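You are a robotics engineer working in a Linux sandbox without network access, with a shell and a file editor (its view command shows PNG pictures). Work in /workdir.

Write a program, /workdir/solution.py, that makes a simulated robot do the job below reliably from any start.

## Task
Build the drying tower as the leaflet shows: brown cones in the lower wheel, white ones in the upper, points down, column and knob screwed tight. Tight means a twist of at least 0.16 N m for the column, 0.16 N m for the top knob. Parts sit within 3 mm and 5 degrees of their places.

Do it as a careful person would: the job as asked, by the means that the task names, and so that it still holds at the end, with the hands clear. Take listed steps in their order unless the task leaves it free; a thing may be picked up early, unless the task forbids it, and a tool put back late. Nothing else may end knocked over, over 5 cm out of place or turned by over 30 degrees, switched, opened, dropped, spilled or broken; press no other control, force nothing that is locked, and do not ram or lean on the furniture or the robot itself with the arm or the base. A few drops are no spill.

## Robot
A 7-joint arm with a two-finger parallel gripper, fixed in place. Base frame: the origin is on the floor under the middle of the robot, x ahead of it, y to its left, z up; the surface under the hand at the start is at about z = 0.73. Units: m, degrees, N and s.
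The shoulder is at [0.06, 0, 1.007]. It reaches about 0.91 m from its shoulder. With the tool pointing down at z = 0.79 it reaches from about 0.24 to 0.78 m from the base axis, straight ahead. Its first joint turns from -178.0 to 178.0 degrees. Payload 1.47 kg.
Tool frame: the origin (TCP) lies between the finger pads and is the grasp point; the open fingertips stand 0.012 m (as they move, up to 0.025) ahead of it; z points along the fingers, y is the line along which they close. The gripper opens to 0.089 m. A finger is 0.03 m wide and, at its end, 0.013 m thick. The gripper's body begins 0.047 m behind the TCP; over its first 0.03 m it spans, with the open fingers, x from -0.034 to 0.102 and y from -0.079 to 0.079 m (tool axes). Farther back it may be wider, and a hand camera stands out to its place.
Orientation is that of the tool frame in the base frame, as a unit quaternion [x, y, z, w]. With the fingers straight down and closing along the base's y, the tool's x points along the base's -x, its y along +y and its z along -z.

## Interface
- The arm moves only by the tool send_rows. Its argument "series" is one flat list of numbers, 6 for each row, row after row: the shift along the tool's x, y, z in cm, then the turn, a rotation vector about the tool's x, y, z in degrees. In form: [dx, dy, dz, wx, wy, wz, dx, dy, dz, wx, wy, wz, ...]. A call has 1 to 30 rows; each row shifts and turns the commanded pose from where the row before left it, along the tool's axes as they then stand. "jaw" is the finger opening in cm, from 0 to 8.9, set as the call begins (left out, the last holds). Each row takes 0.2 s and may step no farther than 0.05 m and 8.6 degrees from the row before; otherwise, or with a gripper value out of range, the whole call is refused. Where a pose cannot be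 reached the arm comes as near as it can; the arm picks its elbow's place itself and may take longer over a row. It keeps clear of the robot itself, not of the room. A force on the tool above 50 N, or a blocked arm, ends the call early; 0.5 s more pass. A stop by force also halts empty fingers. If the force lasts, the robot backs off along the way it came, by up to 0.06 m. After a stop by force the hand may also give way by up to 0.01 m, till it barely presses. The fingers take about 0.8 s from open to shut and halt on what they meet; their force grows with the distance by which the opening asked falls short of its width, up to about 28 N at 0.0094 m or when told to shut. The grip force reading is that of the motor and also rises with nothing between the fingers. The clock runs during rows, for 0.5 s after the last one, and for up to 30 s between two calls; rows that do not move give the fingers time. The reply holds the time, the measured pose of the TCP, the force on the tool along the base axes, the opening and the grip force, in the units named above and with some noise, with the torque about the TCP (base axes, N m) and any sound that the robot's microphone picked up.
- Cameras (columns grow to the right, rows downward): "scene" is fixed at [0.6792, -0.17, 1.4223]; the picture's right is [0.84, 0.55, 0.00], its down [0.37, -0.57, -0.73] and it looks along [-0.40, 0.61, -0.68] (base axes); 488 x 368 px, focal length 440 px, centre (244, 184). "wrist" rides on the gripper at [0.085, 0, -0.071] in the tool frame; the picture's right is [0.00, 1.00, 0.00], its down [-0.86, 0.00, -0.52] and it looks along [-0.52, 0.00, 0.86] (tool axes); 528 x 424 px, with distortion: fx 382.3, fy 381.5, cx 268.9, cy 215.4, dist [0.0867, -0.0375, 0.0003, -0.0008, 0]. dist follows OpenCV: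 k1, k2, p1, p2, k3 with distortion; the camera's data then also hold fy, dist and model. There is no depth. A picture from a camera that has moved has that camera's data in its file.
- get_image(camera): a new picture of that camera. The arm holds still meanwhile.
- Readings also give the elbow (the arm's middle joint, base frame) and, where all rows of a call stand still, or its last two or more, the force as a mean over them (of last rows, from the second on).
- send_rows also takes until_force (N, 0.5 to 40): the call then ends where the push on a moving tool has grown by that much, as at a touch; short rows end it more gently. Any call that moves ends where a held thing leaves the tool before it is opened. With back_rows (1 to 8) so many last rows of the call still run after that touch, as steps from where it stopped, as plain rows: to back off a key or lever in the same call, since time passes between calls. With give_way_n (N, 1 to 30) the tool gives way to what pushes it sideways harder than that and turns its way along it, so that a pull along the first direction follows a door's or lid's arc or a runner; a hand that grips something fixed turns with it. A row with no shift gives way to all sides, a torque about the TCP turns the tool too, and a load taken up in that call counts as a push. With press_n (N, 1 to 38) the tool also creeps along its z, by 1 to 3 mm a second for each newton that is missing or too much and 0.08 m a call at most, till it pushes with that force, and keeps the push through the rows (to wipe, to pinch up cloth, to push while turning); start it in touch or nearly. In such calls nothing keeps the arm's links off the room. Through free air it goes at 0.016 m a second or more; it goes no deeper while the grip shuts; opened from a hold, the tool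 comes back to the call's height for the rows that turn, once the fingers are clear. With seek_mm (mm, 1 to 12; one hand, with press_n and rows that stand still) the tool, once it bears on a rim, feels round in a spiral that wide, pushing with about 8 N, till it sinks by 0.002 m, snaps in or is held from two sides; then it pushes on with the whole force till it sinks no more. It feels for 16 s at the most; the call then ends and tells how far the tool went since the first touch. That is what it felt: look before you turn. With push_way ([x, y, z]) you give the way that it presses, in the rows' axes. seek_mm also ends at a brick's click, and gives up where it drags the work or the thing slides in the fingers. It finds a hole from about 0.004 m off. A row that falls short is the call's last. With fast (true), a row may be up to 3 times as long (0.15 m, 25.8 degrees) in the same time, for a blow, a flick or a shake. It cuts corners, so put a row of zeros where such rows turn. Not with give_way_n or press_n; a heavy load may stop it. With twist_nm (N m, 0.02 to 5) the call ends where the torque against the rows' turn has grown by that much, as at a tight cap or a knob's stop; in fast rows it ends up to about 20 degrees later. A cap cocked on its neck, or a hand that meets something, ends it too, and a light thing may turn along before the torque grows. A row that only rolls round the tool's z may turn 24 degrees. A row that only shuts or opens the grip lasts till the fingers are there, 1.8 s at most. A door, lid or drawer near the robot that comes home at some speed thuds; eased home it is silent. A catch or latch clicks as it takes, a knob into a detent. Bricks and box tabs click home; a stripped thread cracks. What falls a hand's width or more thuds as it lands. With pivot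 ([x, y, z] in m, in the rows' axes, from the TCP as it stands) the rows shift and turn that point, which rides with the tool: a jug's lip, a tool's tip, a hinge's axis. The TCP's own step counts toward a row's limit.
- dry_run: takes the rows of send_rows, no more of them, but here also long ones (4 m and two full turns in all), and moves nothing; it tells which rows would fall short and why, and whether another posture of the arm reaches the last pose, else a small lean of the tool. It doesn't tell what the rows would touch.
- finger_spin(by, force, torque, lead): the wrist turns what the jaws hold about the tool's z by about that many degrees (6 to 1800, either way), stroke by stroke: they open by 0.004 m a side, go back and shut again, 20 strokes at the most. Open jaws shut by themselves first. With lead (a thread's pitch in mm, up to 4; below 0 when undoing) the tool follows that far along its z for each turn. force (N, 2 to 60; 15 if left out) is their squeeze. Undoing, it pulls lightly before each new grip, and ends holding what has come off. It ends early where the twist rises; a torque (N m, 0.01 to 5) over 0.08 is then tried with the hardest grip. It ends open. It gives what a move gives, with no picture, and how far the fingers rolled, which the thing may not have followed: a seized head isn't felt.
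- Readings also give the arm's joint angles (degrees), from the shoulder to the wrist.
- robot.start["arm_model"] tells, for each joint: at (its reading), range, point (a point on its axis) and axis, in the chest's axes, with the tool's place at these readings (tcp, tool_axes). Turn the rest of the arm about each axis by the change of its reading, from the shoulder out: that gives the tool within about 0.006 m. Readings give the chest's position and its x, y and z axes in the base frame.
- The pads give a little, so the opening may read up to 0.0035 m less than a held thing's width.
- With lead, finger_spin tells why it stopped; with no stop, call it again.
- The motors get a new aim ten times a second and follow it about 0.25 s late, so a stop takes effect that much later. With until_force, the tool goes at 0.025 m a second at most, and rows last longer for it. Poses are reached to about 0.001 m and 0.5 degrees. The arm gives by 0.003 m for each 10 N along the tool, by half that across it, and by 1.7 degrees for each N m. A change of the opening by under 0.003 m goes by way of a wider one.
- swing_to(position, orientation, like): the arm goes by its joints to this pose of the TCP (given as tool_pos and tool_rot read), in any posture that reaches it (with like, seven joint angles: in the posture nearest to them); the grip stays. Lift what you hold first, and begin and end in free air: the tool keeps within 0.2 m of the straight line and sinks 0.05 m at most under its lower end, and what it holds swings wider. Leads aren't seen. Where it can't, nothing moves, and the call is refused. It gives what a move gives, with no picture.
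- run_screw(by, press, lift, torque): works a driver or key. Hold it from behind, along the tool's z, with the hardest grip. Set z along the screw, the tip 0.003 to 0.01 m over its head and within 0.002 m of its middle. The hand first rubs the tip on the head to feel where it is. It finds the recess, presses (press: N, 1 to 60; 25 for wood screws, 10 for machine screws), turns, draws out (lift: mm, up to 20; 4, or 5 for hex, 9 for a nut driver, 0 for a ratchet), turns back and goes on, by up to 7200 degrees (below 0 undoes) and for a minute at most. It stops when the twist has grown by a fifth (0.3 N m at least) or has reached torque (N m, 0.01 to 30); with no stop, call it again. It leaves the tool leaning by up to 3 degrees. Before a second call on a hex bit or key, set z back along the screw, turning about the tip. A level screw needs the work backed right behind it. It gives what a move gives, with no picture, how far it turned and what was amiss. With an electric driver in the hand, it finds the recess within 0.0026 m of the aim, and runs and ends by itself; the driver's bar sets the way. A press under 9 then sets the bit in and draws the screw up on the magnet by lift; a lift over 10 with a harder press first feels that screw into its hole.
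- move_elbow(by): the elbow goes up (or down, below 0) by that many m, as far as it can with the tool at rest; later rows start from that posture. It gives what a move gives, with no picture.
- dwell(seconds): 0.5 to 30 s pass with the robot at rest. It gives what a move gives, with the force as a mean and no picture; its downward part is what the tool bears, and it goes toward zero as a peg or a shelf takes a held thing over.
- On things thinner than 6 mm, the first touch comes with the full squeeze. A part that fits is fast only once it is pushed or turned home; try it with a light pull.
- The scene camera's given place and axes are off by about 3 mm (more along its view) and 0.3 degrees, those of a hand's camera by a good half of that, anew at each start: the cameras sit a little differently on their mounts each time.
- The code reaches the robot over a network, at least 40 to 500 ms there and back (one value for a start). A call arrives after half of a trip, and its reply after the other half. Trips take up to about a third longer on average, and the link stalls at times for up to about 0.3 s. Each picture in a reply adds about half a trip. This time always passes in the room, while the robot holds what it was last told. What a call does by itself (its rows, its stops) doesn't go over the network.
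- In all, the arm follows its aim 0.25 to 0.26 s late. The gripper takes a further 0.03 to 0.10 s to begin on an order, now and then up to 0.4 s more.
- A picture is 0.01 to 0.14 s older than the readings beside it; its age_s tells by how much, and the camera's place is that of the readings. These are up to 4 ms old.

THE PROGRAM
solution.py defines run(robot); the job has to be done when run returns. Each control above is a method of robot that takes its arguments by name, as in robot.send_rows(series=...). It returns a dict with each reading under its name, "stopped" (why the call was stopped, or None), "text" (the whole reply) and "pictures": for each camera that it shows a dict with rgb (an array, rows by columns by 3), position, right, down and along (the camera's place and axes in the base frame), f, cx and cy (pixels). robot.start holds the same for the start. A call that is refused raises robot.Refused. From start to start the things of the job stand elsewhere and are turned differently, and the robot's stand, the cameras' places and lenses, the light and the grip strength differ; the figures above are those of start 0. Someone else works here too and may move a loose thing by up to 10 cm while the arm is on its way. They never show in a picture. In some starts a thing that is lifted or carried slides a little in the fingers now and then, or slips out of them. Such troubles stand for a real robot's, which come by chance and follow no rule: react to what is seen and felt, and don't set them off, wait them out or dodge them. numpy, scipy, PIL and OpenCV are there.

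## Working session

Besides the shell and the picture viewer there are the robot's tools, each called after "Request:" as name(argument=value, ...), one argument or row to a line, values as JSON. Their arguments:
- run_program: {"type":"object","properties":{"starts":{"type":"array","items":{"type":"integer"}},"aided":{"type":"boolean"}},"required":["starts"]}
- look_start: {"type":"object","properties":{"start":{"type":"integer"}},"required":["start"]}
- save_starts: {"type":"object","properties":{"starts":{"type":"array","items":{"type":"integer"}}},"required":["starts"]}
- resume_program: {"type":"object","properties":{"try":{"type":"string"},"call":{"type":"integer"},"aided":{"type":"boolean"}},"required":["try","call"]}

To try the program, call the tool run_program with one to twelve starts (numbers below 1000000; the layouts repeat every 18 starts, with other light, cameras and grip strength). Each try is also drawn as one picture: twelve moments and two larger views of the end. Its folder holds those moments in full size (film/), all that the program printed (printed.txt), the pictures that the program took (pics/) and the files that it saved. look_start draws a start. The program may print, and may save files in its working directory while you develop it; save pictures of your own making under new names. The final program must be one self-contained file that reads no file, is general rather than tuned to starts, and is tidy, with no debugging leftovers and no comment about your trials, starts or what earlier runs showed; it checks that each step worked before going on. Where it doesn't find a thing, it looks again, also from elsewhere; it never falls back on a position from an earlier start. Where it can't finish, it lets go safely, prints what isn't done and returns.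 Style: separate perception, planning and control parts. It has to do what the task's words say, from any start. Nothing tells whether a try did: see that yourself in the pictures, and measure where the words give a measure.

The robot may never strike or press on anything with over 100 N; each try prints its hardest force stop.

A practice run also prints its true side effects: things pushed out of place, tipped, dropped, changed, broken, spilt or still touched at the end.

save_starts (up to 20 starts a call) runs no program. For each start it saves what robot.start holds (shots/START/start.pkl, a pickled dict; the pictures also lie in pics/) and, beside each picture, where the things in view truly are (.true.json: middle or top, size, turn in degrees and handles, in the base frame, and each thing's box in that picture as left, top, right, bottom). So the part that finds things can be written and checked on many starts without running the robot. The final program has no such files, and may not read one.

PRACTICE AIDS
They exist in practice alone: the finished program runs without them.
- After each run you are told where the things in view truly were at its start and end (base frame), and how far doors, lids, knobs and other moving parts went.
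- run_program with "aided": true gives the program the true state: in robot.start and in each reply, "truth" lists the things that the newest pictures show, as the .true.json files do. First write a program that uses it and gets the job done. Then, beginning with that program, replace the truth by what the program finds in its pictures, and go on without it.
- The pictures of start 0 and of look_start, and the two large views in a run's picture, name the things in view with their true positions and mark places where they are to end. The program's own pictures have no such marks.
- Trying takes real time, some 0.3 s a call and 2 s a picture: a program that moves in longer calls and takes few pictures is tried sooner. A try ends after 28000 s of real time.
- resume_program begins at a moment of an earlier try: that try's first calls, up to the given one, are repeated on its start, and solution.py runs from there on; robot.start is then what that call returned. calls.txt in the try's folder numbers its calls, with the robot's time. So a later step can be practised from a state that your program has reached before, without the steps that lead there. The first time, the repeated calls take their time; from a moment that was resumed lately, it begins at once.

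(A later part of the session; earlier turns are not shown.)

Request:
run_program(
  starts=[1,2,3,4,5,6,7,8,9,10,11,12],
  aided=true,
)

```text
start 1: the program ran to its end; ended at 267 s after 155 calls; force stops 0; side effects: none; picture: runs/012_start1/film.png
truly, at the start (base frame, m): tower foot middle [0.422, 0.397, 0.765], turned 44.0 degrees; cone wheel middle [0.186, 0.464, 0.75], turned -124.0 degrees; cone wheel middle [0.23, 0.728, 0.75], turned 163.0 degrees; brown cone middle [0.507, 0.267, 0.78], turned -22.0 degrees; brown cone middle [0.542, 0.252, 0.78], turned -22.0 degrees; brown cone middle [0.578, 0.238, 0.78], turned -22.0 degrees; brown cone middle [0.613, 0.224, 0.78], turned -22.0 degrees; brown cone middle [0.648, 0.209, 0.78], turned -22.0 degrees; white cone middle [0.524, 0.308, 0.78], turned -22.0 degrees; white cone middle [0.559, 0.294, 0.78], turned -22.0 degrees; white cone middle [0.595, 0.28, 0.78], turned -22.0 degrees; white cone middle [0.63, 0.265, 0.78], turned -22.0 degrees; white cone middle [0.665, 0.251, 0.78], turned -22.0 degrees; column middle [0.288, 0.616, 0.786], turned -71.0 degrees; top knob middle [0.329, 0.248, 0.741], turned -8.0 degrees
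truly, at the end (base frame, m): tower foot middle [0.422, 0.397, 0.765], turned 44.0 degrees; cone wheel middle [0.186, 0.465, 0.75], turned -124.0 degrees; cone wheel middle [0.23, 0.728, 0.75], turned 163.0 degrees; brown cone middle [0.507, 0.267, 0.78], turned -20.0 degrees; brown cone middle [0.459, 0.392, 0.748], turned 47.0 degrees; brown cone middle [0.578, 0.238, 0.78], turned -21.0 degrees; brown cone middle [0.612, 0.224, 0.78], turned -22.0 degrees; brown cone middle [0.648, 0.209, 0.78], turned -28.0 degrees; white cone middle [0.525, 0.308, 0.78], turned -20.0 degrees; white cone middle [0.559, 0.295, 0.78], turned -18.0 degrees; white cone middle [0.595, 0.28, 0.78], turned -18.0 degrees; white cone middle [0.63, 0.265, 0.78], turned -22.0 degrees; white cone middle [0.665, 0.251, 0.78], turned -22.0 degrees; column middle [0.288, 0.616, 0.786], turned -69.0 degrees; top knob middle [0.329, 0.248, 0.741], turned -7.0 degrees; carrying block middle [0.586, 0.259, 0.745], turned -22.0 degrees
8291] e=[-0.4  0.2  0.1] [ 0.1 -0.2 -0.2] F=[-0.3, -0.1, 0.2] M=[0.01, -0.03, 0.02] o=0.0265 g=0.0 J7=5.3 ['mean force: [-0.18, -0.19, 0.02]']
[move] t=243.9 p=[0.5587, 0.294, 0.9504] e=[-0.3  0.   0.4] [-0.   0.1 -0.1] F=[0.2, -0.3, -0.1] M=[0.03, 0.01, 0.0] o=0.0265 g=0.0 J7=3.5 []
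[swing] t=245.2 p=[0.5948, 0.2801, 0.9496] e=[-0.2  0.1 -0.4] [-0.1  0.2 -0.1] F=[0.2, 0.0, -0.8] M=[0.01, -0.04, -0.03] o=0.0265 g=0.0 J7=-0.1 []
[move] t=247.0 p=[0.5944, 0.2801, 0.9129] e=[-0.6  0.1 -0.1] [-0.1  0.2  0. ] F=[0.8, -0.2, 0.2] M=[0.01, -0.02, -0.01] o=0.0265 g=0.0 J7=0.0 []
[move] t=249.3 p=[0.5949, 0.2797, 0.8279] e=[-0.1 -0.3 -0.1] [-0.1  0.2  0. ] F=[0.1, -0.5, -0.4] M=[-0.03, 0.01, 0.04] o=0.0265 g=0.0 J7=0.0 []
   REL down white cone [ 0. -0. 48.] (0, [0.595, 0.28, 0.78]) o 0.0265 t 249.3
[jaw] t=250.5 p=[0.5949, 0.2797, 0.828] e=[-0.1 -0.3  0. ] [-0.1  0.2  0. ] F=[-0.2, -0.2, 0.1] M=[-0.02, 0.02, -0.02] o=0.0115 g=12.9 J7=0.0 ['mean force: [-0.28, 0.06, -0.19]']
   REL shut white cone [-0.  1. 48.] (0, [0.595, 0.279, 0.78]) o 0.0115 t 250.5
[move] t=252.9 p=[0.5947, 0.2805, 0.9504] e=[-0.3  0.5  0.4] [-0.   0.1  0. ] F=[0.5, -0.3, -0.2] M=[-0.02, 0.01, 0.03] o=0.0115 g=13.8 J7=0.2 []
   REL up white cone [ 0.  1. 48.] (0, [0.595, 0.28, 0.902]) o 0.0115 t 252.9
[move] t=255.8 p=[0.4222, 0.397, 0.9504] e=[0.2 0.  0.4] [ 0.  -0.1 -0.1] F=[-0.1, 0.2, -1.1] M=[0.0, -0.01, 0.0] o=0.0115 g=13.5 J7=2.0 []
   REL over white cone [-0. -0. 48.] (0, [0.422, 0.397, 0.902]) o 0.0115 t 255.8
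   REL wait white cone [-0. -0. 48.] (0, [0.422, 0.397, 0.902]) o 0.0115 t 255.8
[move] t=258.9 p=[0.5954, 0.2796, 0.9505] e=[ 0.4 -0.4  0.5] [ 0.1  0.1 -0.2] F=[0.3, 1.1, -0.4] M=[-0.02, -0.01, 0.03] o=0.0115 g=13.5 J7=0.6 []
   REL back white cone [-0. -0. 48.] (0, [0.595, 0.28, 0.903]) o 0.0115 t 258.9
[move] t=261.1 p=[0.5953, 0.2799, 0.8583] e=[ 0.3 -0.1  0.3] [ 0.1  0.1 -0.1] F=[-0.1, 0.4, 0.0] M=[-0.02, -0.01, -0.02] o=0.0115 g=13.0 J7=0.7 []
[move] t=262.9 p=[0.5951, 0.2802, 0.8292] e=[0.1 0.2 0.2] [ 0.1  0.1 -0.1] F=[-0.5, -0.1, -0.3] M=[-0.06, -0.02, -0.02] o=0.0115 g=13.7 J7=0.1 []
   REL down white cone [-0.  0. 48.] (0, [0.595, 0.28, 0.781]) o 0.0115 t 262.9
[jaw] t=264.0 p=[0.5952, 0.2802, 0.8294] e=[0.2 0.2 0.4] [ 0.1  0.1 -0.1] F=[-0.1, -0.4, -0.2] M=[0.01, -0.02, 0.01] o=0.0265 g=0.2 J7=0.1 ['mean force: [0.23, 0.11, -0.17]']
[move] t=266.4 p=[0.5955, 0.2804, 0.9502] e=[0.5 0.4 0.2] [ 0.1  0.1 -0.1] F=[-0.2, 0.3, -0.1] M=[0.04, 0.0, 0.01] o=0.0265 g=0.1 J7=0.2 []

start 2: the program ran to its end; ended at 271 s after 145 calls; force stops 0; side effects: none; picture: runs/012_start2/film.png
truly, at the start (base frame, m): tower foot middle [0.338, 0.488, 0.765], turned -110.0 degrees; cone wheel middle [0.08, 0.537, 0.75], turned -38.0 degrees; brown cone middle [0.43, 0.36, 0.78], turned -59.0 degrees; brown cone middle [0.449, 0.328, 0.78], turned -59.0 degrees; brown cone middle [0.469, 0.295, 0.78], turned -59.0 degrees; brown cone middle [0.488, 0.263, 0.78], turned -59.0 degrees; brown cone middle [0.508, 0.23, 0.78], turned -59.0 degrees; white cone middle [0.468, 0.384, 0.78], turned -59.0 degrees; white cone middle [0.488, 0.351, 0.78], turned -59.0 degrees; white cone middle [0.507, 0.318, 0.78], turned -59.0 degrees; white cone middle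 [0.527, 0.286, 0.78], turned -59.0 degrees; white cone middle [0.546, 0.253, 0.78], turned -59.0 degrees; top knob middle [0.42, 0.607, 0.741], turned 95.0 degrees; carrying block middle [0.488, 0.307, 0.745], turned -59.0 degrees
truly, at the end (base frame, m): tower foot middle [0.338, 0.488, 0.765], turned -110.0 degrees; cone wheel middle [0.079, 0.538, 0.75], turned -34.0 degrees; cone wheel middle [0.202, 0.656, 0.75], turned -136.0 degrees; brown cone middle [0.429, 0.36, 0.78], turned -60.0 degrees; brown cone middle [0.449, 0.328, 0.78], turned -83.0 degrees; brown cone middle [0.468, 0.295, 0.78], turned -61.0 degrees; brown cone middle [0.488, 0.262, 0.78], turned -79.0 degrees; brown cone middle [0.508, 0.23, 0.78], turned -54.0 degrees; white cone middle [0.468, 0.383, 0.78], turned -64.0 degrees; white cone middle [0.487, 0.351, 0.78], turned -61.0 degrees; white cone middle [0.508, 0.318, 0.78], turned -61.0 degrees; white cone middle [0.527, 0.286, 0.78], turned -59.0 degrees; white cone middle [0.546, 0.253, 0.78], turned -59.0 degrees; carrying block middle [0.488, 0.307, 0.745], turned -59.0 degrees
] e=[ 0.1 -0.1 -0.7] [-0.2  0.2 -0.1] F=[0.9, -0.4, 0.5] M=[0.0, -0.03, 0.02] o=0.0259 g=0.0 J7=-4.4 ['mean force: [0.27, 0.11, 0.23]']
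[move] t=246.6 p=[0.4872, 0.3511, 0.9506] e=[-0.8  0.1  0.6] [-0.2  0.2 -0.1] F=[0.7, -0.1, 0.1] M=[0.01, 0.01, 0.02] o=0.0259 g=0.1 J7=-2.3 []
[swing] t=247.7 p=[0.5067, 0.3183, 0.9506] e=[-0.3  0.3  0.6] [-0.1  0.1  0.3] F=[-0.4, 0.1, 0.4] M=[-0.01, 0.0, 0.0] o=0.0259 g=0.1 J7=-2.8 []
[move] t=249.6 p=[0.5077, 0.3179, 0.9128] e=[ 0.7 -0.1 -0.2] [-0.1  0.1  0.2] F=[0.5, -0.7, 0.5] M=[0.0, 0.02, 0.01] o=0.0259 g=0.0 J7=-3.2 []
[move] t=252.2 p=[0.5066, 0.3177, 0.828] e=[-0.4 -0.3  0. ] [-0.1  0.1  0.2] F=[-0.8, 0.2, 0.2] M=[0.0, 0.01, 0.01] o=0.0259 g=0.0 J7=-5.0 []
   REL down white cone [ 1. -0. 48.] (0, [0.507, 0.318, 0.78]) o 0.0259 t 252.2
[jaw] t=253.5 p=[0.5067, 0.3177, 0.8282] e=[-0.3 -0.3  0.2] [-0.1  0.1  0.2] F=[0.3, -0.2, 0.1] M=[-0.01, 0.01, -0.02] o=0.0114 g=11.9 J7=-5.0 ['mean force: [0.05, -0.03, 0.32]']
   REL shut white cone [ 1. -0. 48.] (0, [0.507, 0.318, 0.78]) o 0.0114 t 253.5
[move] t=256.1 p=[0.5069, 0.3178, 0.9503] e=[-0.1 -0.2  0.3] [-0.1  0.1  0.2] F=[-0.4, 0.1, 0.8] M=[0.0, 0.03, 0.01] o=0.0114 g=12.2 J7=-2.8 []
   REL up white cone [ 1.  0. 48.] (0, [0.508, 0.318, 0.902]) o 0.0114 t 256.1
[move] t=259.2 p=[0.3385, 0.4881, 0.9504] e=[0.5 0.1 0.4] [ 0.1  0.1 -0.3] F=[-0.8, -0.7, -0.7] M=[-0.01, -0.01, -0.01] o=0.0114 g=11.7 J7=0.1 []
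   REL over white cone [ 1.  0. 48.] (1, [0.339, 0.489, 0.902]) o 0.0114 t 259.2
   REL wait white cone [ 1.  0. 48.] (1, [0.339, 0.489, 0.902]) o 0.0114 t 259.2
[move] t=262.8 p=[0.5065, 0.3174, 0.9505] e=[-0.5 -0.6  0.5] [-0. -0. -0.] F=[0.1, 0.0, -0.8] M=[-0.03, 0.0, 0.02] o=0.0114 g=11.6 J7=-2.9 []
   REL back white cone [ 1. -0. 48.] (0, [0.507, 0.318, 0.902]) o 0.0114 t 262.8
[move] t=265.1 p=[0.5063, 0.3175, 0.858] e=[-0.7 -0.5  0. ] [-0.  -0.   0.1] F=[0.0, 0.4, 0.4] M=[-0.07, -0.01, -0.01] o=0.0114 g=12.2 J7=-3.9 []
[move] t=267.1 p=[0.5073, 0.318, 0.8288] e=[ 0.3  0.  -0.2] [-0.   0.1  0.1] F=[0.3, -0.3, -0.2] M=[-0.02, -0.03, 0.01] o=0.0114 g=12.5 J7=-4.5 []
   REL down white cone [ 1.  0. 48.] (0, [0.508, 0.318, 0.781]) o 0.0114 t 267.1
[jaw] t=268.6 p=[0.5073, 0.3179, 0.8289] e=[ 0.3 -0.1 -0.1] [-0.  -0.   0.1] F=[-0.2, 0.5, -0.4] M=[-0.01, 0.02, 0.01] o=0.0264 g=0.0 J7=-4.5 ['mean force: [0.16, -0.19, 0.13]']
[move] t=271.2 p=[0.5068, 0.3183, 0.9503] e=[-0.2  0.3  0.3] [-0.  -0.   0.1] F=[-0.5, -0.2, -0.2] M=[0.01, -0.04, 0.0] o=0.0264 g=0.1 J7=-2.4 []

start 3: the program ran to its end; ended at 309 s after 156 calls; force stops 0; side effects: none; picture: runs/012_start3/film.png
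truly, at the start (base frame, m): tower foot middle [0.138, 0.406, 0.765], turned 21.0 degrees; cone wheel middle [-0.03, 0.572, 0.75], turned -164.0 degrees; cone wheel middle [0.217, 0.752, 0.75], turned -132.0 degrees; brown cone middle [0.379, 0.39, 0.78], turned -61.0 degrees; brown cone middle [0.397, 0.356, 0.78], turned -61.0 degrees; brown cone middle [0.416, 0.323, 0.78], turned -61.0 degrees; brown cone middle [0.434, 0.29, 0.78], turned -61.0 degrees; brown cone middle [0.452, 0.257, 0.78], turned -61.0 degrees; white cone middle [0.418, 0.411, 0.78], turned -61.0 degrees; white cone middle [0.437, 0.378, 0.78], turned -61.0 degrees; white cone middle [0.455, 0.345, 0.78], turned -61.0 degrees; white cone middle [0.474, 0.312, 0.78], turned -61.0 degrees; white cone middle [0.492, 0.278, 0.78], turned -61.0 degrees; column middle [0.09, 0.639, 0.786], turned -30.0 degrees; top knob middle [0.202, 0.593, 0.741], turned -70.0 degrees; carrying block middle [0.435, 0.334, 0.745], turned -61.0 degrees
truly, at the end (base frame, m): tower foot middle [0.138, 0.406, 0.765], turned 21.0 degrees; cone wheel middle [-0.03, 0.573, 0.75], turned -162.0 degrees; cone wheel middle [0.217, 0.752, 0.75], turned -132.0 degrees; brown cone middle [0.379, 0.39, 0.78], turned -59.0 degrees; brown cone middle [0.398, 0.356, 0.78], turned -59.0 degrees; brown cone middle [0.416, 0.322, 0.78], turned -64.0 degrees; brown cone middle [0.434, 0.29, 0.78], turned -67.0 degrees; brown cone middle [0.452, 0.257, 0.78], turned -64.0 degrees; white cone middle [0.419, 0.411, 0.78], turned -58.0 degrees; white cone middle [0.437, 0.378, 0.78], turned -60.0 degrees; white cone middle [0.456, 0.345, 0.78], turned -64.0 degrees; white cone middle [0.473, 0.311, 0.78], turned -61.0 degrees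; white cone middle [0.492, 0.278, 0.78], turned -61.0 degrees; column middle [0.091, 0.639, 0.786], turned -30.0 degrees; top knob middle [0.202, 0.594, 0.741], turned -70.0 degrees; carrying block middle [0.435, 0.334, 0.745], turned -61.0 degrees
75, 0.3786, 0.8294] e=[0.5 0.6 0.4] [-0.   0.1 -0.2] F=[-1.6, -0.3, -0.5] M=[0.04, -0.02, 0.01] o=0.0264 g=0.1 J7=5.4 ['mean force: [-0.22, -0.05, 0.16]']
[move] t=282.9 p=[0.4375, 0.3787, 0.9504] e=[0.5 0.7 0.4] [-0.   0.1 -0.2] F=[1.1, 0.4, 0.2] M=[0.0, 0.01, -0.02] o=0.0264 g=0.0 J7=3.1 []
[swing] t=284.1 p=[0.4553, 0.3447, 0.9494] e=[ 0.3 -0.3 -0.6] [-0.1  0.2 -0.2] F=[0.8, 0.1, -0.5] M=[0.0, 0.02, 0.01] o=0.0264 g=0.1 J7=0.1 []
[move] t=286.1 p=[0.4554, 0.3447, 0.9129] e=[ 0.4 -0.3 -0.1] [-0.2  0.2 -0. ] F=[-0.2, -0.3, -0.5] M=[0.02, -0.02, -0.02] o=0.0264 g=0.1 J7=0.2 []
[move] t=288.6 p=[0.4551, 0.3448, 0.8284] e=[ 0.1 -0.2  0.4] [-0.   0.1 -0. ] F=[-0.3, 0.1, -0.7] M=[-0.01, 0.03, 0.0] o=0.0264 g=0.1 J7=0.5 []
   REL down white cone [ 0. -0. 48.] (0, [0.455, 0.345, 0.78]) o 0.0264 t 288.6
[jaw] t=289.8 p=[0.4551, 0.3449, 0.8286] e=[ 0.1 -0.1  0.6] [-0.   0.1 -0. ] F=[1.0, -0.1, -0.1] M=[-0.02, 0.01, 0.07] o=0.0113 g=13.9 J7=0.5 ['mean force: [0.0, 0.03, 0.21]']
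   REL shut white cone [ 0. -0. 49.] (0, [0.455, 0.345, 0.78]) o 0.0113 t 289.8
[move] t=292.4 p=[0.4553, 0.3459, 0.9501] e=[0.3 0.9 0.1] [-0.   0.1 -0. ] F=[-1.7, 0.4, -0.1] M=[-0.01, 0.0, -0.02] o=0.0113 g=13.2 J7=0.4 []
   REL up white cone [-0. -0. 45.] (1, [0.455, 0.346, 0.905]) o 0.0113 t 292.4
[move] t=296.1 p=[0.1376, 0.4062, 0.9503] e=[-0.4  0.2  0.3] [0.3 0.2 0.2] F=[-0.6, -0.2, -0.3] M=[0.0, -0.01, 0.0] o=0.0113 g=13.2 J7=-3.9 []
   REL over white cone [ 1.  0. 45.] (1, [0.138, 0.407, 0.905]) o 0.0113 t 296.1
   REL wait white cone [ 1.  0. 45.] (1, [0.138, 0.407, 0.905]) o 0.0113 t 296.1
[move] t=300.3 p=[0.4546, 0.3451, 0.95] e=[-0.4  0.1 -0. ] [-0.1 -0.   0.2] F=[-0.4, -0.7, -1.0] M=[-0.03, -0.06, 0.02] o=0.0113 g=13.7 J7=0.1 []
   REL back white cone [ 0.  0. 46.] (1, [0.455, 0.345, 0.904]) o 0.0113 t 300.3
[move] t=302.8 p=[0.454, 0.3445, 0.8579] e=[-1.  -0.5 -0.1] [-0.1 -0.   0.2] F=[0.4, -0.4, 0.4] M=[-0.04, 0.0, -0.03] o=0.0113 g=13.9 J7=0.2 []
[move] t=304.9 p=[0.4554, 0.3442, 0.829] e=[ 0.4 -0.8  0. ] [-0.1 -0.   0.2] F=[0.1, 0.1, 0.0] M=[0.03, 0.04, -0.05] o=0.0113 g=13.9 J7=0.2 []
   REL down white cone [-0. -0. 46.] (1, [0.455, 0.344, 0.783]) o 0.0113 t 304.9
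[jaw] t=306.1 p=[0.4555, 0.3442, 0.829] e=[ 0.5 -0.8  0. ] [-0.1 -0.   0.2] F=[0.7, 0.4, -0.8] M=[0.01, 0.01, 0.01] o=0.0259 g=0.0 J7=0.1 ['mean force: [-0.15, 0.26, 0.0]']
[move] t=308.6 p=[0.4541, 0.345, 0.9497] e=[-0.9  0.  -0.3] [-0.1 -0.   0.2] F=[0.1, 0.0, 0.7] M=[-0.03, 0.0, 0.02] o=0.0259 g=0.0 J7=0.2 []

start 4: the program ran to its end; ended at 268 s after 145 calls; force stops 0; side effects: none; picture: runs/012_start4/film.png
truly, at the start (base frame, m): tower foot middle [0.441, 0.466, 0.765], turned 100.0 degrees; cone wheel middle [0.161, 0.589, 0.75], turned 156.0 degrees; cone wheel middle [0.349, 0.652, 0.75], turned 64.0 degrees; brown cone middle [0.53, 0.294, 0.78], turned -23.0 degrees; brown cone middle [0.565, 0.279, 0.78], turned -23.0 degrees; brown cone middle [0.6, 0.265, 0.78], turned -23.0 degrees; brown cone middle [0.635, 0.25, 0.78], turned -23.0 degrees; brown cone middle [0.67, 0.235, 0.78], turned -23.0 degrees; white cone middle [0.547, 0.336, 0.78], turned -23.0 degrees; white cone middle [0.582, 0.321, 0.78], turned -23.0 degrees; white cone middle [0.617, 0.306, 0.78], turned -23.0 degrees; white cone middle [0.652, 0.292, 0.78], turned -23.0 degrees; white cone middle [0.687, 0.277, 0.78], turned -23.0 degrees; column middle [0.147, 0.732, 0.786], turned -46.0 degrees; top knob middle [0.271, 0.533, 0.741], turned 119.0 degrees; carrying block middle [0.608, 0.286, 0.745], turned -23.0 degrees
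truly, at the end (base frame, m): tower foot middle [0.441, 0.466, 0.765], turned 100.0 degrees; cone wheel middle [0.161, 0.59, 0.75], turned 155.0 degrees; cone wheel middle [0.349, 0.652, 0.75], turned 64.0 degrees; brown cone middle [0.529, 0.294, 0.78], turned -19.0 degrees; brown cone middle [0.565, 0.28, 0.78], turned -20.0 degrees; brown cone middle [0.6, 0.265, 0.78], turned -21.0 degrees; brown cone middle [0.634, 0.25, 0.78], turned -22.0 degrees; brown cone middle [0.669, 0.235, 0.78], turned -23.0 degrees; white cone middle [0.547, 0.336, 0.78], turned -23.0 degrees; white cone middle [0.582, 0.32, 0.78], turned -19.0 degrees; white cone middle [0.617, 0.306, 0.78], turned -20.0 degrees; white cone middle [0.652, 0.292, 0.78], turned -23.0 degrees; white cone middle [0.687, 0.277, 0.78], turned -23.0 degrees; column middle [0.147, 0.732, 0.786], turned -46.0 degrees; top knob middle [0.271, 0.533, 0.741], turned 114.0 degrees; carrying block middle [0.608, 0.286, 0.745], turned -23.0 degrees
9, 0.3203, 0.8291] e=[-0.1 -0.7  0.1] [0.1 0.  0.2] F=[0.0, -0.3, -0.6] M=[-0.02, 0.02, -0.01] o=0.0261 g=0.1 J7=-0.3 ['mean force: [-0.14, -0.19, -0.11]']
[move] t=243.7 p=[0.582, 0.3216, 0.9503] e=[-0.   0.6  0.3] [0.1 0.  0.2] F=[-0.5, 1.0, -0.1] M=[-0.02, 0.0, -0.04] o=0.0261 g=0.0 J7=-0.1 []
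[swing] t=244.7 p=[0.6166, 0.3069, 0.9497] e=[-0.4  0.9 -0.3] [-0.1  0.3 -0.1] F=[-1.4, 0.5, -0.8] M=[0.01, 0.0, 0.01] o=0.0261 g=0.2 J7=0.0 []
[move] t=246.7 p=[0.6168, 0.306, 0.9124] e=[-0.2  0.  -0.6] [-0.2  0.2 -0.1] F=[0.4, -0.4, 0.2] M=[0.0, -0.01, -0.02] o=0.0261 g=0.0 J7=-0.1 []
[move] t=249.1 p=[0.6174, 0.3058, 0.8287] e=[ 0.4 -0.2  0.7] [-0.2  0.2 -0.1] F=[0.2, 0.2, -0.4] M=[0.01, 0.0, -0.03] o=0.0261 g=0.0 J7=0.0 []
   REL down white cone [-0. -0. 49.] (0, [0.617, 0.306, 0.78]) o 0.0261 t 249.1
[jaw] t=250.4 p=[0.6174, 0.3058, 0.8289] e=[ 0.4 -0.2  0.9] [-0.2  0.2 -0.1] F=[-1.6, 0.6, 0.1] M=[-0.02, -0.01, 0.02] o=0.0117 g=12.9 J7=0.0 ['mean force: [-0.13, 0.16, -0.15]']
   REL shut white cone [-0. -0. 49.] (0, [0.617, 0.306, 0.78]) o 0.0117 t 250.4
[move] t=252.9 p=[0.6178, 0.3058, 0.9508] e=[ 0.8 -0.2  0.8] [-0.2  0.2 -0.1] F=[0.2, 0.2, 1.0] M=[-0.01, 0.02, -0.03] o=0.0117 g=12.5 J7=0.1 []
   REL up white cone [ 0. -0. 49.] (0, [0.618, 0.306, 0.902]) o 0.0117 t 252.9
[move] t=256.1 p=[0.4416, 0.4652, 0.9493] e=[ 0.6 -0.8 -0.7] [ 0.  -0.1 -0.2] F=[0.2, -1.1, -0.3] M=[0.01, 0.0, 0.0] o=0.0117 g=12.5 J7=3.0 []
   REL over white cone [ 1. -0. 49.] (1, [0.442, 0.466, 0.9]) o 0.0117 t 256.1
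   REL wait white cone [ 1. -0. 49.] (1, [0.442, 0.466, 0.9]) o 0.0117 t 256.1
[move] t=259.5 p=[0.6172, 0.3063, 0.95] e=[ 0.2  0.3 -0. ] [0.1 0.  0.2] F=[-0.3, 1.1, 0.2] M=[0.01, -0.03, 0.0] o=0.0117 g=12.8 J7=0.3 []
   REL back white cone [ 0. -1. 49.] (0, [0.617, 0.307, 0.901]) o 0.0117 t 259.5
[move] t=261.9 p=[0.6164, 0.3055, 0.8569] e=[-0.6 -0.5 -1.1] [0.1 0.  0.2] F=[-0.7, -0.3, 0.0] M=[-0.02, -0.01, 0.0] o=0.0117 g=13.1 J7=0.4 []
[move] t=263.8 p=[0.6166, 0.3056, 0.8292] e=[-0.4 -0.4  0.2] [-0.  -0.   0.2] F=[0.9, 0.3, 0.3] M=[-0.01, -0.02, 0.0] o=0.0117 g=12.8 J7=0.4 []
   REL down white cone [ 1. -0. 48.] (0, [0.617, 0.306, 0.781]) o 0.0117 t 263.8
[jaw] t=265.0 p=[0.6165, 0.3056, 0.8292] e=[-0.5 -0.4  0.2] [0.1 0.  0.2] F=[0.5, 0.0, -0.3] M=[0.01, -0.01, -0.01] o=0.0266 g=0.0 J7=0.4 ['mean force: [0.2, 0.31, -0.08]']
[move] t=267.5 p=[0.6164, 0.3065, 0.9499] e=[-0.6  0.5 -0.1] [-0.  -0.   0.2] F=[0.2, -0.3, -0.4] M=[0.02, -0.04, -0.02] o=0.0266 g=0.1 J7=0.4 []

start 5: the program ran to its end; ended at 291 s after 145 calls; force stops 0; side effects: none; picture: runs/012_start5/film.png
truly, at the start (base frame, m): tower foot middle [0.284, 0.549, 0.765], turned -69.0 degrees; cone wheel middle [0.063, 0.5, 0.75], turned 110.0 degrees; cone wheel middle [0.117, 0.7, 0.75], turned 29.0 degrees; brown cone middle [0.335, 0.327, 0.78], turned -16.0 degrees; brown cone middle [0.372, 0.316, 0.78], turned -16.0 degrees; brown cone middle [0.408, 0.306, 0.78], turned -16.0 degrees; brown cone middle [0.445, 0.295, 0.78], turned -16.0 degrees; brown cone middle [0.481, 0.284, 0.78], turned -16.0 degrees; white cone middle [0.348, 0.37, 0.78], turned -16.0 degrees; white cone middle [0.385, 0.36, 0.78], turned -16.0 degrees; white cone middle [0.421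, 0.349, 0.78], turned -16.0 degrees; white cone middle [0.457, 0.338, 0.78], turned -16.0 degrees; white cone middle [0.494, 0.328, 0.78], turned -16.0 degrees; column middle [-0.118, 0.651, 0.786], turned -61.0 degrees; top knob middle [-0.047, 0.728, 0.741], turned 102.0 degrees; carrying block middle [0.415, 0.327, 0.745], turned -16.0 degrees
truly, at the end (base frame, m): tower foot middle [0.284, 0.549, 0.765], turned -69.0 degrees; cone wheel middle [0.139, 0.523, 0.75], turned 110.0 degrees; cone wheel middle [0.117, 0.7, 0.75], turned 29.0 degrees; brown cone middle [0.335, 0.327, 0.78], turned -21.0 degrees; brown cone middle [0.372, 0.316, 0.78], turned -25.0 degrees; brown cone middle [0.408, 0.306, 0.78], turned -14.0 degrees; brown cone middle [0.445, 0.295, 0.78], turned -11.0 degrees; brown cone middle [0.481, 0.285, 0.78], turned -11.0 degrees; white cone middle [0.349, 0.37, 0.78], turned -39.0 degrees; white cone middle [0.384, 0.36, 0.78], turned -20.0 degrees; white cone middle [0.422, 0.349, 0.78], turned -16.0 degrees; white cone middle [0.457, 0.338, 0.78], turned -16.0 degrees; white cone middle [0.494, 0.328, 0.78], turned -16.0 degrees; column middle [-0.118, 0.651, 0.786], turned -63.0 degrees; top knob middle [-0.047, 0.728, 0.741], turned 102.0 degrees; carrying block middle [0.415, 0.327, 0.745], turned -16.0 degrees
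jaw] t=261.7 p=[0.3845, 0.3601, 0.8297] e=[-0.5  0.1  0.7] [ 0.2  0.2 -0.1] F=[0.3, 0.9, -0.3] M=[0.04, 0.01, 0.03] o=0.0264 g=0.0 J7=-0.9 ['mean force: [-0.11, -0.07, 0.01]']
[move] t=264.4 p=[0.3849, 0.3599, 0.9504] e=[-0.1 -0.1  0.4] [ 0.2  0.2 -0.1] F=[0.4, -0.3, -0.2] M=[0.0, -0.01, 0.03] o=0.0264 g=0.2 J7=-0.2 []
[swing] t=265.6 p=[0.4206, 0.349, 0.9498] e=[-0.4  0.  -0.2] [0.2 0.2 0.3] F=[-0.2, -0.2, 0.4] M=[0.0, -0.04, 0.0] o=0.0264 g=0.1 J7=-0.8 []
[move] t=267.8 p=[0.4207, 0.3487, 0.9127] e=[-0.3 -0.3 -0.3] [0.1 0.  0.3] F=[0.3, 0.2, 0.5] M=[-0.01, 0.04, 0.0] o=0.0264 g=0.0 J7=-0.9 []
[move] t=270.5 p=[0.4207, 0.3496, 0.8273] e=[-0.3  0.6 -0.7] [0.1 0.  0.3] F=[0.9, 0.7, 0.1] M=[0.0, 0.01, -0.02] o=0.0264 g=0.0 J7=-0.1 []
   REL down white cone [-0.  1. 47.] (0, [0.421, 0.349, 0.78]) o 0.0264 t 270.5
[jaw] t=271.8 p=[0.4207, 0.3496, 0.8276] e=[-0.3  0.6 -0.4] [0.1 0.  0.1] F=[0.0, 0.6, -0.5] M=[0.01, 0.01, -0.03] o=0.0115 g=12.7 J7=0.1 ['mean force: [-0.04, 0.35, 0.2]']
   REL shut white cone [-0.  1. 48.] (0, [0.421, 0.349, 0.78]) o 0.0115 t 271.8
[move] t=274.5 p=[0.4208, 0.3497, 0.9506] e=[-0.2  0.7  0.6] [0.1 0.  0. ] F=[0.6, -0.2, 0.8] M=[0.04, -0.01, -0.02] o=0.0115 g=12.6 J7=0.1 []
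   REL up white cone [ 0.  0. 48.] (1, [0.421, 0.35, 0.903]) o 0.0115 t 274.5
[move] t=277.9 p=[0.2843, 0.5486, 0.9498] e=[ 0.3 -0.4 -0.2] [ 0.1  0.1 -0.2] F=[-0.3, 0.1, 0.2] M=[0.02, -0.02, 0.01] o=0.0115 g=12.7 J7=3.9 []
   REL over white cone [ 0. -0. 48.] (1, [0.284, 0.549, 0.902]) o 0.0115 t 277.9
   REL wait white cone [ 0. -0. 47.] (1, [0.284, 0.549, 0.903]) o 0.0115 t 277.9
[move] t=282.0 p=[0.421, 0.3485, 0.95] e=[ 0.  -0.5 -0. ] [-0. -0.  0.] F=[0.1, 0.0, 0.8] M=[0.0, -0.03, -0.01] o=0.0115 g=12.8 J7=0.4 []
   REL back white cone [ 0. -0. 48.] (1, [0.421, 0.349, 0.902]) o 0.0115 t 282.0
[move] t=284.4 p=[0.4215, 0.3486, 0.8572] e=[ 0.5 -0.4 -0.8] [-0.1 -0.   0. ] F=[-0.1, -0.5, -0.4] M=[0.01, 0.01, 0.02] o=0.0115 g=12.7 J7=0.9 []
[move] t=286.5 p=[0.4212, 0.3493, 0.829] e=[0.2 0.3 0. ] [-0.   0.1  0. ] F=[0.1, 0.4, -0.3] M=[-0.02, 0.02, -0.01] o=0.0115 g=13.0 J7=0.4 []
   REL down white cone [-0.  0. 48.] (1, [0.421, 0.349, 0.781]) o 0.0115 t 286.5
[jaw] t=287.8 p=[0.4213, 0.3492, 0.8291] e=[0.3 0.2 0.1] [-0. -0.  0.] F=[0.8, 0.3, -0.1] M=[-0.02, 0.0, 0.0] o=0.0266 g=0.0 J7=0.4 ['mean force: [0.04, -0.04, -0.02]']
[move] t=290.4 p=[0.4209, 0.3483, 0.9497] e=[-0.1 -0.7 -0.3] [-0. -0.  0.] F=[0.5, 0.1, -0.3] M=[0.01, -0.02, 0.0] o=0.0266 g=0.0 J7=0.2 []

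start 6: the program ran to its end; ended at 283 s after 157 calls; force stops 0; side effects: none; picture: runs/012_start6/film.png
truly, at the start (base frame, m): tower foot middle [0.386, 0.357, 0.765], turned 91.0 degrees; cone wheel middle [0.169, 0.493, 0.75], turned 136.0 degrees; cone wheel middle [0.3, 0.781, 0.75], turned 171.0 degrees; brown cone middle [0.591, 0.346, 0.78], turned -74.0 degrees; brown cone middle [0.601, 0.31, 0.78], turned -74.0 degrees; brown cone middle [0.612, 0.273, 0.78], turned -74.0 degrees; brown cone middle [0.622, 0.237, 0.78], turned -74.0 degrees; brown cone middle [0.632, 0.2, 0.78], turned -74.0 degrees; white cone middle [0.634, 0.359, 0.78], turned -74.0 degrees; white cone middle [0.645, 0.322, 0.78], turned -74.0 degrees; white cone middle [0.655, 0.286, 0.78], turned -74.0 degrees; white cone middle [0.665, 0.249, 0.78], turned -74.0 degrees; white cone middle [0.676, 0.213, 0.78], turned -74.0 degrees; column middle [0.089, 0.586, 0.786], turned -15.0 degrees; top knob middle [0.436, 0.521, 0.741], turned -65.0 degrees; carrying block middle [0.633, 0.279, 0.745], turned -74.0 degrees
truly, at the end (base frame, m): tower foot middle [0.386, 0.357, 0.765], turned 91.0 degrees; cone wheel middle [0.169, 0.494, 0.75], turned 136.0 degrees; cone wheel middle [0.3, 0.781, 0.75], turned 171.0 degrees; brown cone middle [0.591, 0.346, 0.78], turned -74.0 degrees; brown cone middle [0.6, 0.31, 0.78], turned -74.0 degrees; brown cone middle [0.612, 0.274, 0.78], turned -77.0 degrees; brown cone middle [0.622, 0.237, 0.78], turned -79.0 degrees; brown cone middle [0.633, 0.2, 0.78], turned -84.0 degrees; white cone middle [0.635, 0.359, 0.78], turned -72.0 degrees; white cone middle [0.619, 0.297, 0.764], turned 36.0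 degrees; white cone middle [0.655, 0.285, 0.78], turned -93.0 degrees; white cone middle [0.665, 0.249, 0.78], turned -74.0 degrees; white cone middle [0.676, 0.213, 0.78], turned -74.0 degrees; top knob middle [0.437, 0.521, 0.741], turned -64.0 degrees; carrying block middle [0.633, 0.279, 0.745], turned -74.0 degrees; leaflet middle [0.67, 0.566, 0.863], turned -39.0 degrees
, 0.3299, 0.9496] e=[-1.   1.3 -0.4] [-0.   0.1  3.7] F=[-0.1, -0.3, 1.0] M=[-0.03, 0.0, 0.0] o=0.0255 g=0.1 J7=0.0 ['mean force: [-0.07, 0.06, 0.08]']
[swing] t=259.0 p=[0.6548, 0.2868, 0.95] e=[-0.2  0.8  0. ] [-0.2 -0.1 -0. ] F=[0.3, 0.1, -0.4] M=[0.0, 0.03, 0.03] o=0.0255 g=0.0 J7=0.4 []
[move] t=261.6 p=[0.654, 0.2857, 0.9128] e=[-1.  -0.3 -0.2] [-0.2 -0.1 -0. ] F=[-0.4, -0.8, -0.4] M=[-0.02, -0.02, -0.04] o=0.0255 g=0.0 J7=0.4 []
[move] t=264.0 p=[0.6551, 0.286, 0.8282] e=[0.1 0.  0.2] [-0.2 -0.1 -0. ] F=[0.4, 0.8, -0.5] M=[-0.06, 0.01, 0.02] o=0.0255 g=0.1 J7=0.5 []
   REL down white cone [-1. -1. 48.] (0, [0.654, 0.286, 0.78]) o 0.0255 t 264.0
[jaw] t=265.6 p=[0.655, 0.286, 0.8281] e=[0.  0.  0.1] [-0.2 -0.1 -0. ] F=[0.0, 0.5, 0.2] M=[0.0, -0.04, -0.01] o=0.0116 g=12.8 J7=0.5 ['mean force: [0.06, -0.06, -0.09]']
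   REL shut white cone [ 0. -0. 48.] (0, [0.655, 0.286, 0.78]) o 0.0116 t 265.6
[move] t=268.1 p=[0.6548, 0.286, 0.9498] e=[-0.2  0.  -0.2] [-0.2 -0.1 -0. ] F=[0.2, -1.2, -0.3] M=[0.0, -0.01, 0.0] o=0.0111 g=13.5 J7=0.5 []
   REL up white cone [ 0. -0. 48.] (1, [0.655, 0.286, 0.902]) o 0.0111 t 268.1
[move] t=271.6 p=[0.3862, 0.3575, 0.951] e=[0.2 0.5 1. ] [-0.2  0.1 -0.1] F=[-0.5, 0.8, 0.0] M=[-0.01, 0.0, -0.01] o=0.0111 g=12.9 J7=0.8 []
   REL over white cone [-0.  0. 48.] (0, [0.386, 0.357, 0.903]) o 0.0111 t 271.6
   REL wait white cone [-0.  0. 49.] (0, [0.386, 0.357, 0.902]) o 0.0111 t 271.6
[move] t=275.4 p=[0.6549, 0.2856, 0.9498] e=[-0.1 -0.4 -0.2] [ 0.2 -0.1 -0. ] F=[0.6, -1.0, -0.9] M=[0.04, 0.02, -0.03] o=0.0111 g=13.1 J7=0.7 []
   REL back white cone [ 0. -0. 48.] (1, [0.655, 0.286, 0.902]) o 0.0111 t 275.4
[move] t=277.7 p=[0.6538, 0.2864, 0.8578] e=[-1.2  0.4 -0.2] [ 0.2 -0.1 -0. ] F=[-0.3, -0.1, -0.6] M=[-0.01, 0.0, 0.02] o=0.0111 g=13.5 J7=0.9 []
[move] t=279.2 p=[0.6548, 0.2867, 0.8476] e=[-0.2  0.7 18.6] [ 0.2  0.1 -0.1] F=[-0.3, 0.1, -0.3] M=[-0.01, -0.01, 0.02] o=0.0111 g=13.1 J7=1.0 ["stopped in row 4: the force on the tool changed by as much as was asked; the commanded pose now lies on the row's line, as far along as the tool got"]
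   REL down white cone [ 0.  0. 49.] (1, [0.655, 0.287, 0.799]) o 0.0111 t 279.2
[jaw] t=280.4 p=[0.655, 0.2868, 0.8481] e=[0.2 0.1 0.5] [ 0.2 -0.1 -0. ] F=[0.0, 0.5, 0.9] M=[0.01, -0.01, 0.0] o=0.0265 g=0.2 J7=1.0 ['mean force: [0.15, 0.02, 0.13]']
[move] t=282.7 p=[0.6552, 0.2865, 0.9501] e=[ 0.4 -0.2  0.1] [ 0.2 -0.1 -0. ] F=[0.0, -0.4, 0.8] M=[-0.03, 0.0, 0.05] o=0.0265 g=0.1 J7=0.8 []

start 7: the program ran to its end; ended at 273 s after 156 calls; force stops 0; side effects: none; picture: runs/012_start7/film.png
truly, at the start (base frame, m): tower foot middle [0.203, 0.311, 0.765], turned -74.0 degrees; cone wheel middle [0.079, 0.577, 0.75], turned -126.0 degrees; cone wheel middle [0.186, 0.679, 0.75], turned -133.0 degrees; brown cone middle [0.349, 0.417, 0.78], turned -22.0 degrees; brown cone middle [0.384, 0.403, 0.78], turned -22.0 degrees; brown cone middle [0.419, 0.389, 0.78], turned -22.0 degrees; brown cone middle [0.455, 0.375, 0.78], turned -22.0 degrees; brown cone middle [0.49, 0.361, 0.78], turned -22.0 degrees; white cone middle [0.365, 0.459, 0.78], turned -22.0 degrees; white cone middle [0.4, 0.445, 0.78], turned -22.0 degrees; white cone middle [0.436, 0.431, 0.78], turned -22.0 degrees; white cone middle [0.471, 0.417, 0.78], turned -22.0 degrees; white cone middle [0.506, 0.403, 0.78], turned -22.0 degrees; column middle [-0.086, 0.641, 0.786], turned -67.0 degrees; top knob middle [0.115, 0.43, 0.741], turned 38.0 degrees
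truly, at the end (base frame, m): tower foot middle [0.203, 0.311, 0.765], turned -74.0 degrees; cone wheel middle [0.079, 0.577, 0.75], turned -125.0 degrees; cone wheel middle [0.186, 0.679, 0.75], turned -133.0 degrees; brown cone middle [0.349, 0.417, 0.78], turned -19.0 degrees; brown cone middle [0.384, 0.403, 0.78], turned -23.0 degrees; brown cone middle [0.42, 0.39, 0.78], turned -26.0 degrees; brown cone middle [0.455, 0.375, 0.78], turned -24.0 degrees; brown cone middle [0.49, 0.361, 0.78], turned -22.0 degrees; white cone middle [0.365, 0.459, 0.78], turned -20.0 degrees; white cone middle [0.4, 0.445, 0.78], turned -22.0 degrees; white cone middle [0.436, 0.431, 0.78], turned -24.0 degrees; white cone middle [0.471, 0.417, 0.78], turned -22.0 degrees; white cone middle [0.506, 0.403, 0.78], turned -22.0 degrees; column middle [-0.086, 0.64, 0.786], turned -68.0 degrees; top knob middle [0.115, 0.43, 0.741], turned 38.0 degrees; carrying block middle [0.427, 0.41, 0.745], turned -22.0 degrees
, 0.8295] e=[-0.3 -0.4  0.5] [-0.3  0.  -0. ] F=[-0.6, 0.7, -0.7] M=[-0.01, 0.0, 0.0] o=0.0261 g=0.0 J7=-4.5 ['mean force: [0.03, 0.13, 0.13]']
[move] t=250.2 p=[0.4001, 0.4452, 0.9504] e=[0.1 0.2 0.4] [-0.3  0.  -0. ] F=[0.8, 0.2, -1.5] M=[0.01, -0.03, 0.0] o=0.0261 g=0.1 J7=-2.5 []
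[swing] t=251.1 p=[0.4355, 0.431, 0.9498] e=[-0.5  0.  -0.2] [-0.2 -0.1  0.2] F=[-0.5, -0.5, -0.5] M=[0.01, 0.01, 0.0] o=0.0261 g=0.1 J7=-3.2 []
[move] t=252.9 p=[0.4361, 0.4313, 0.913] e=[0.1 0.3 0. ] [-0.2 -0.1  0.2] F=[0.0, -0.3, 0.2] M=[0.02, 0.02, 0.0] o=0.0258 g=0.1 J7=-3.5 []
[move] t=255.0 p=[0.4357, 0.431, 0.828] e=[-0.3  0.   0. ] [-0.2 -0.1  0.2] F=[-0.3, 0.1, 0.1] M=[-0.02, -0.02, -0.01] o=0.0258 g=0.0 J7=-4.2 []
   REL down white cone [ 0.  0. 48.] (0, [0.436, 0.431, 0.78]) o 0.0258 t 255.0
[jaw] t=256.8 p=[0.4357, 0.4311, 0.8282] e=[-0.3  0.1  0.2] [-0.2 -0.1  0.2] F=[0.4, 0.2, -0.3] M=[0.0, -0.01, 0.01] o=0.0111 g=13.6 J7=-4.2 ['mean force: [0.22, -0.23, 0.13]']
   REL shut white cone [ 0.  0. 48.] (0, [0.436, 0.431, 0.78]) o 0.0111 t 256.8
[move] t=259.1 p=[0.4361, 0.431, 0.9503] e=[0.1 0.  0.3] [-0.2 -0.1  0.2] F=[0.6, -0.5, -0.2] M=[0.0, 0.03, 0.02] o=0.0111 g=13.7 J7=-2.7 []
   REL up white cone [ 1.  1. 48.] (0, [0.437, 0.431, 0.902]) o 0.0111 t 259.1
[move] t=262.3 p=[0.2032, 0.3112, 0.95] e=[ 0.2  0.2 -0. ] [-0.   0.3 -0.2] F=[0.7, 0.0, -0.4] M=[-0.02, -0.02, -0.01] o=0.0111 g=13.3 J7=1.3 []
   REL over white cone [-0.  0. 48.] (0, [0.203, 0.311, 0.902]) o 0.0111 t 262.3
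   REL wait white cone [-0.  0. 48.] (0, [0.203, 0.311, 0.902]) o 0.0111 t 262.3
[move] t=265.7 p=[0.4355, 0.4304, 0.9504] e=[-0.5 -0.6  0.4] [-0.   0.1  0. ] F=[0.0, -0.4, 0.8] M=[0.0, -0.05, 0.01] o=0.0111 g=13.4 J7=-3.4 []
   REL back white cone [ 1.  0. 48.] (0, [0.436, 0.431, 0.902]) o 0.0111 t 265.7
[move] t=267.9 p=[0.4357, 0.431, 0.8578] e=[-0.3  0.  -0.2] [-0.   0.1  0. ] F=[-0.2, 0.2, -0.1] M=[0.0, 0.03, 0.02] o=0.0111 g=14.1 J7=-4.2 []
[move] t=269.7 p=[0.4359, 0.4308, 0.8292] e=[-0.1 -0.2  0.2] [-0.   0.1  0. ] F=[0.1, 0.5, -0.8] M=[0.0, 0.02, -0.04] o=0.0111 g=13.8 J7=-4.5 []
   REL down white cone [ 0. -0. 48.] (0, [0.436, 0.431, 0.781]) o 0.0111 t 269.7
[jaw] t=270.7 p=[0.4359, 0.4308, 0.8291] e=[-0.1 -0.2  0.1] [-0.   0.1  0. ] F=[-0.8, -1.4, 0.1] M=[0.02, 0.01, -0.03] o=0.0264 g=0.1 J7=-4.5 ['mean force: [-0.19, 0.13, 0.26]']
[move] t=273.1 p=[0.4363, 0.4314, 0.9497] e=[ 0.3  0.4 -0.3] [-0.   0.1  0. ] F=[0.3, -0.2, -0.4] M=[-0.03, -0.04, -0.02] o=0.0264 g=0.0 J7=-2.7 []

start 8: the program ran to its end; ended at 290 s after 167 calls; force stops 0; side effects: none; picture: runs/012_start8/film.png
truly, at the start (base frame, m): tower foot middle [0.385, 0.415, 0.765], turned 49.0 degrees; cone wheel middle [0.145, 0.382, 0.75], turned -85.0 degrees; cone wheel middle [0.256, 0.64, 0.75], turned 178.0 degrees; brown cone middle [0.505, 0.316, 0.78], turned -43.0 degrees; brown cone middle [0.532, 0.29, 0.78], turned -43.0 degrees; brown cone middle [0.56, 0.264, 0.78], turned -43.0 degrees; brown cone middle [0.588, 0.238, 0.78], turned -43.0 degrees; brown cone middle [0.616, 0.213, 0.78], turned -43.0 degrees; white cone middle [0.535, 0.349, 0.78], turned -43.0 degrees; white cone middle [0.563, 0.323, 0.78], turned -43.0 degrees; white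 cone middle [0.591, 0.297, 0.78], turned -43.0 degrees; white cone middle [0.619, 0.271, 0.78], turned -43.0 degrees; white cone middle [0.647, 0.246, 0.78], turned -43.0 degrees; column middle [0.082, 0.507, 0.786], turned -13.0 degrees; top knob middle [0.057, 0.617, 0.741], turned -85.0 degrees; carrying block middle [0.576, 0.281, 0.745], turned -43.0 degrees
truly, at the end (base frame, m): tower foot middle [0.385, 0.415, 0.765], turned 49.0 degrees; cone wheel middle [0.145, 0.382, 0.75], turned -81.0 degrees; cone wheel middle [0.256, 0.64, 0.75], turned 178.0 degrees; brown cone middle [0.504, 0.316, 0.78], turned -41.0 degrees; brown cone middle [0.533, 0.29, 0.78], turned -43.0 degrees; brown cone middle [0.561, 0.265, 0.78], turned -47.0 degrees; brown cone middle [0.589, 0.239, 0.78], turned -47.0 degrees; brown cone middle [0.616, 0.213, 0.78], turned -45.0 degrees; white cone middle [0.535, 0.349, 0.78], turned -39.0 degrees; white cone middle [0.564, 0.323, 0.78], turned -43.0 degrees; white cone middle [0.591, 0.297, 0.78], turned -45.0 degrees; white cone middle [0.619, 0.271, 0.78], turned -43.0 degrees; white cone middle [0.647, 0.246, 0.78], turned -43.0 degrees; column middle [0.082, 0.507, 0.786], turned -12.0 degrees; top knob middle [0.057, 0.617, 0.741], turned -84.0 degrees; carrying block middle [0.576, 0.281, 0.745], turned -43.0 degrees
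8292] e=[ 0.3 -0.4  0.2] [-0.  -0.3  0.1] F=[-0.7, -0.7, -0.1] M=[0.05, -0.01, -0.02] o=0.0258 g=0.2 J7=0.3 ['mean force: [0.05, -0.18, 0.03]']
[move] t=268.3 p=[0.5628, 0.3235, 0.9502] e=[-0.2  0.5  0.2] [-0.  -0.   0.1] F=[-0.1, 0.1, -0.7] M=[0.03, 0.02, 0.0] o=0.0258 g=0.1 J7=0.3 []
[swing] t=269.3 p=[0.5913, 0.2974, 0.9498] e=[ 0.3  0.4 -0.2] [-0.  -0.   0.1] F=[0.3, -0.5, -0.5] M=[-0.02, -0.02, 0.01] o=0.0258 g=0.0 J7=0.0 []
[move] t=271.1 p=[0.5902, 0.2974, 0.9126] e=[-0.8  0.4 -0.4] [ 0.  -0.1  0.1] F=[0.1, -0.2, -0.6] M=[-0.02, -0.01, -0.03] o=0.0258 g=0.1 J7=0.1 []
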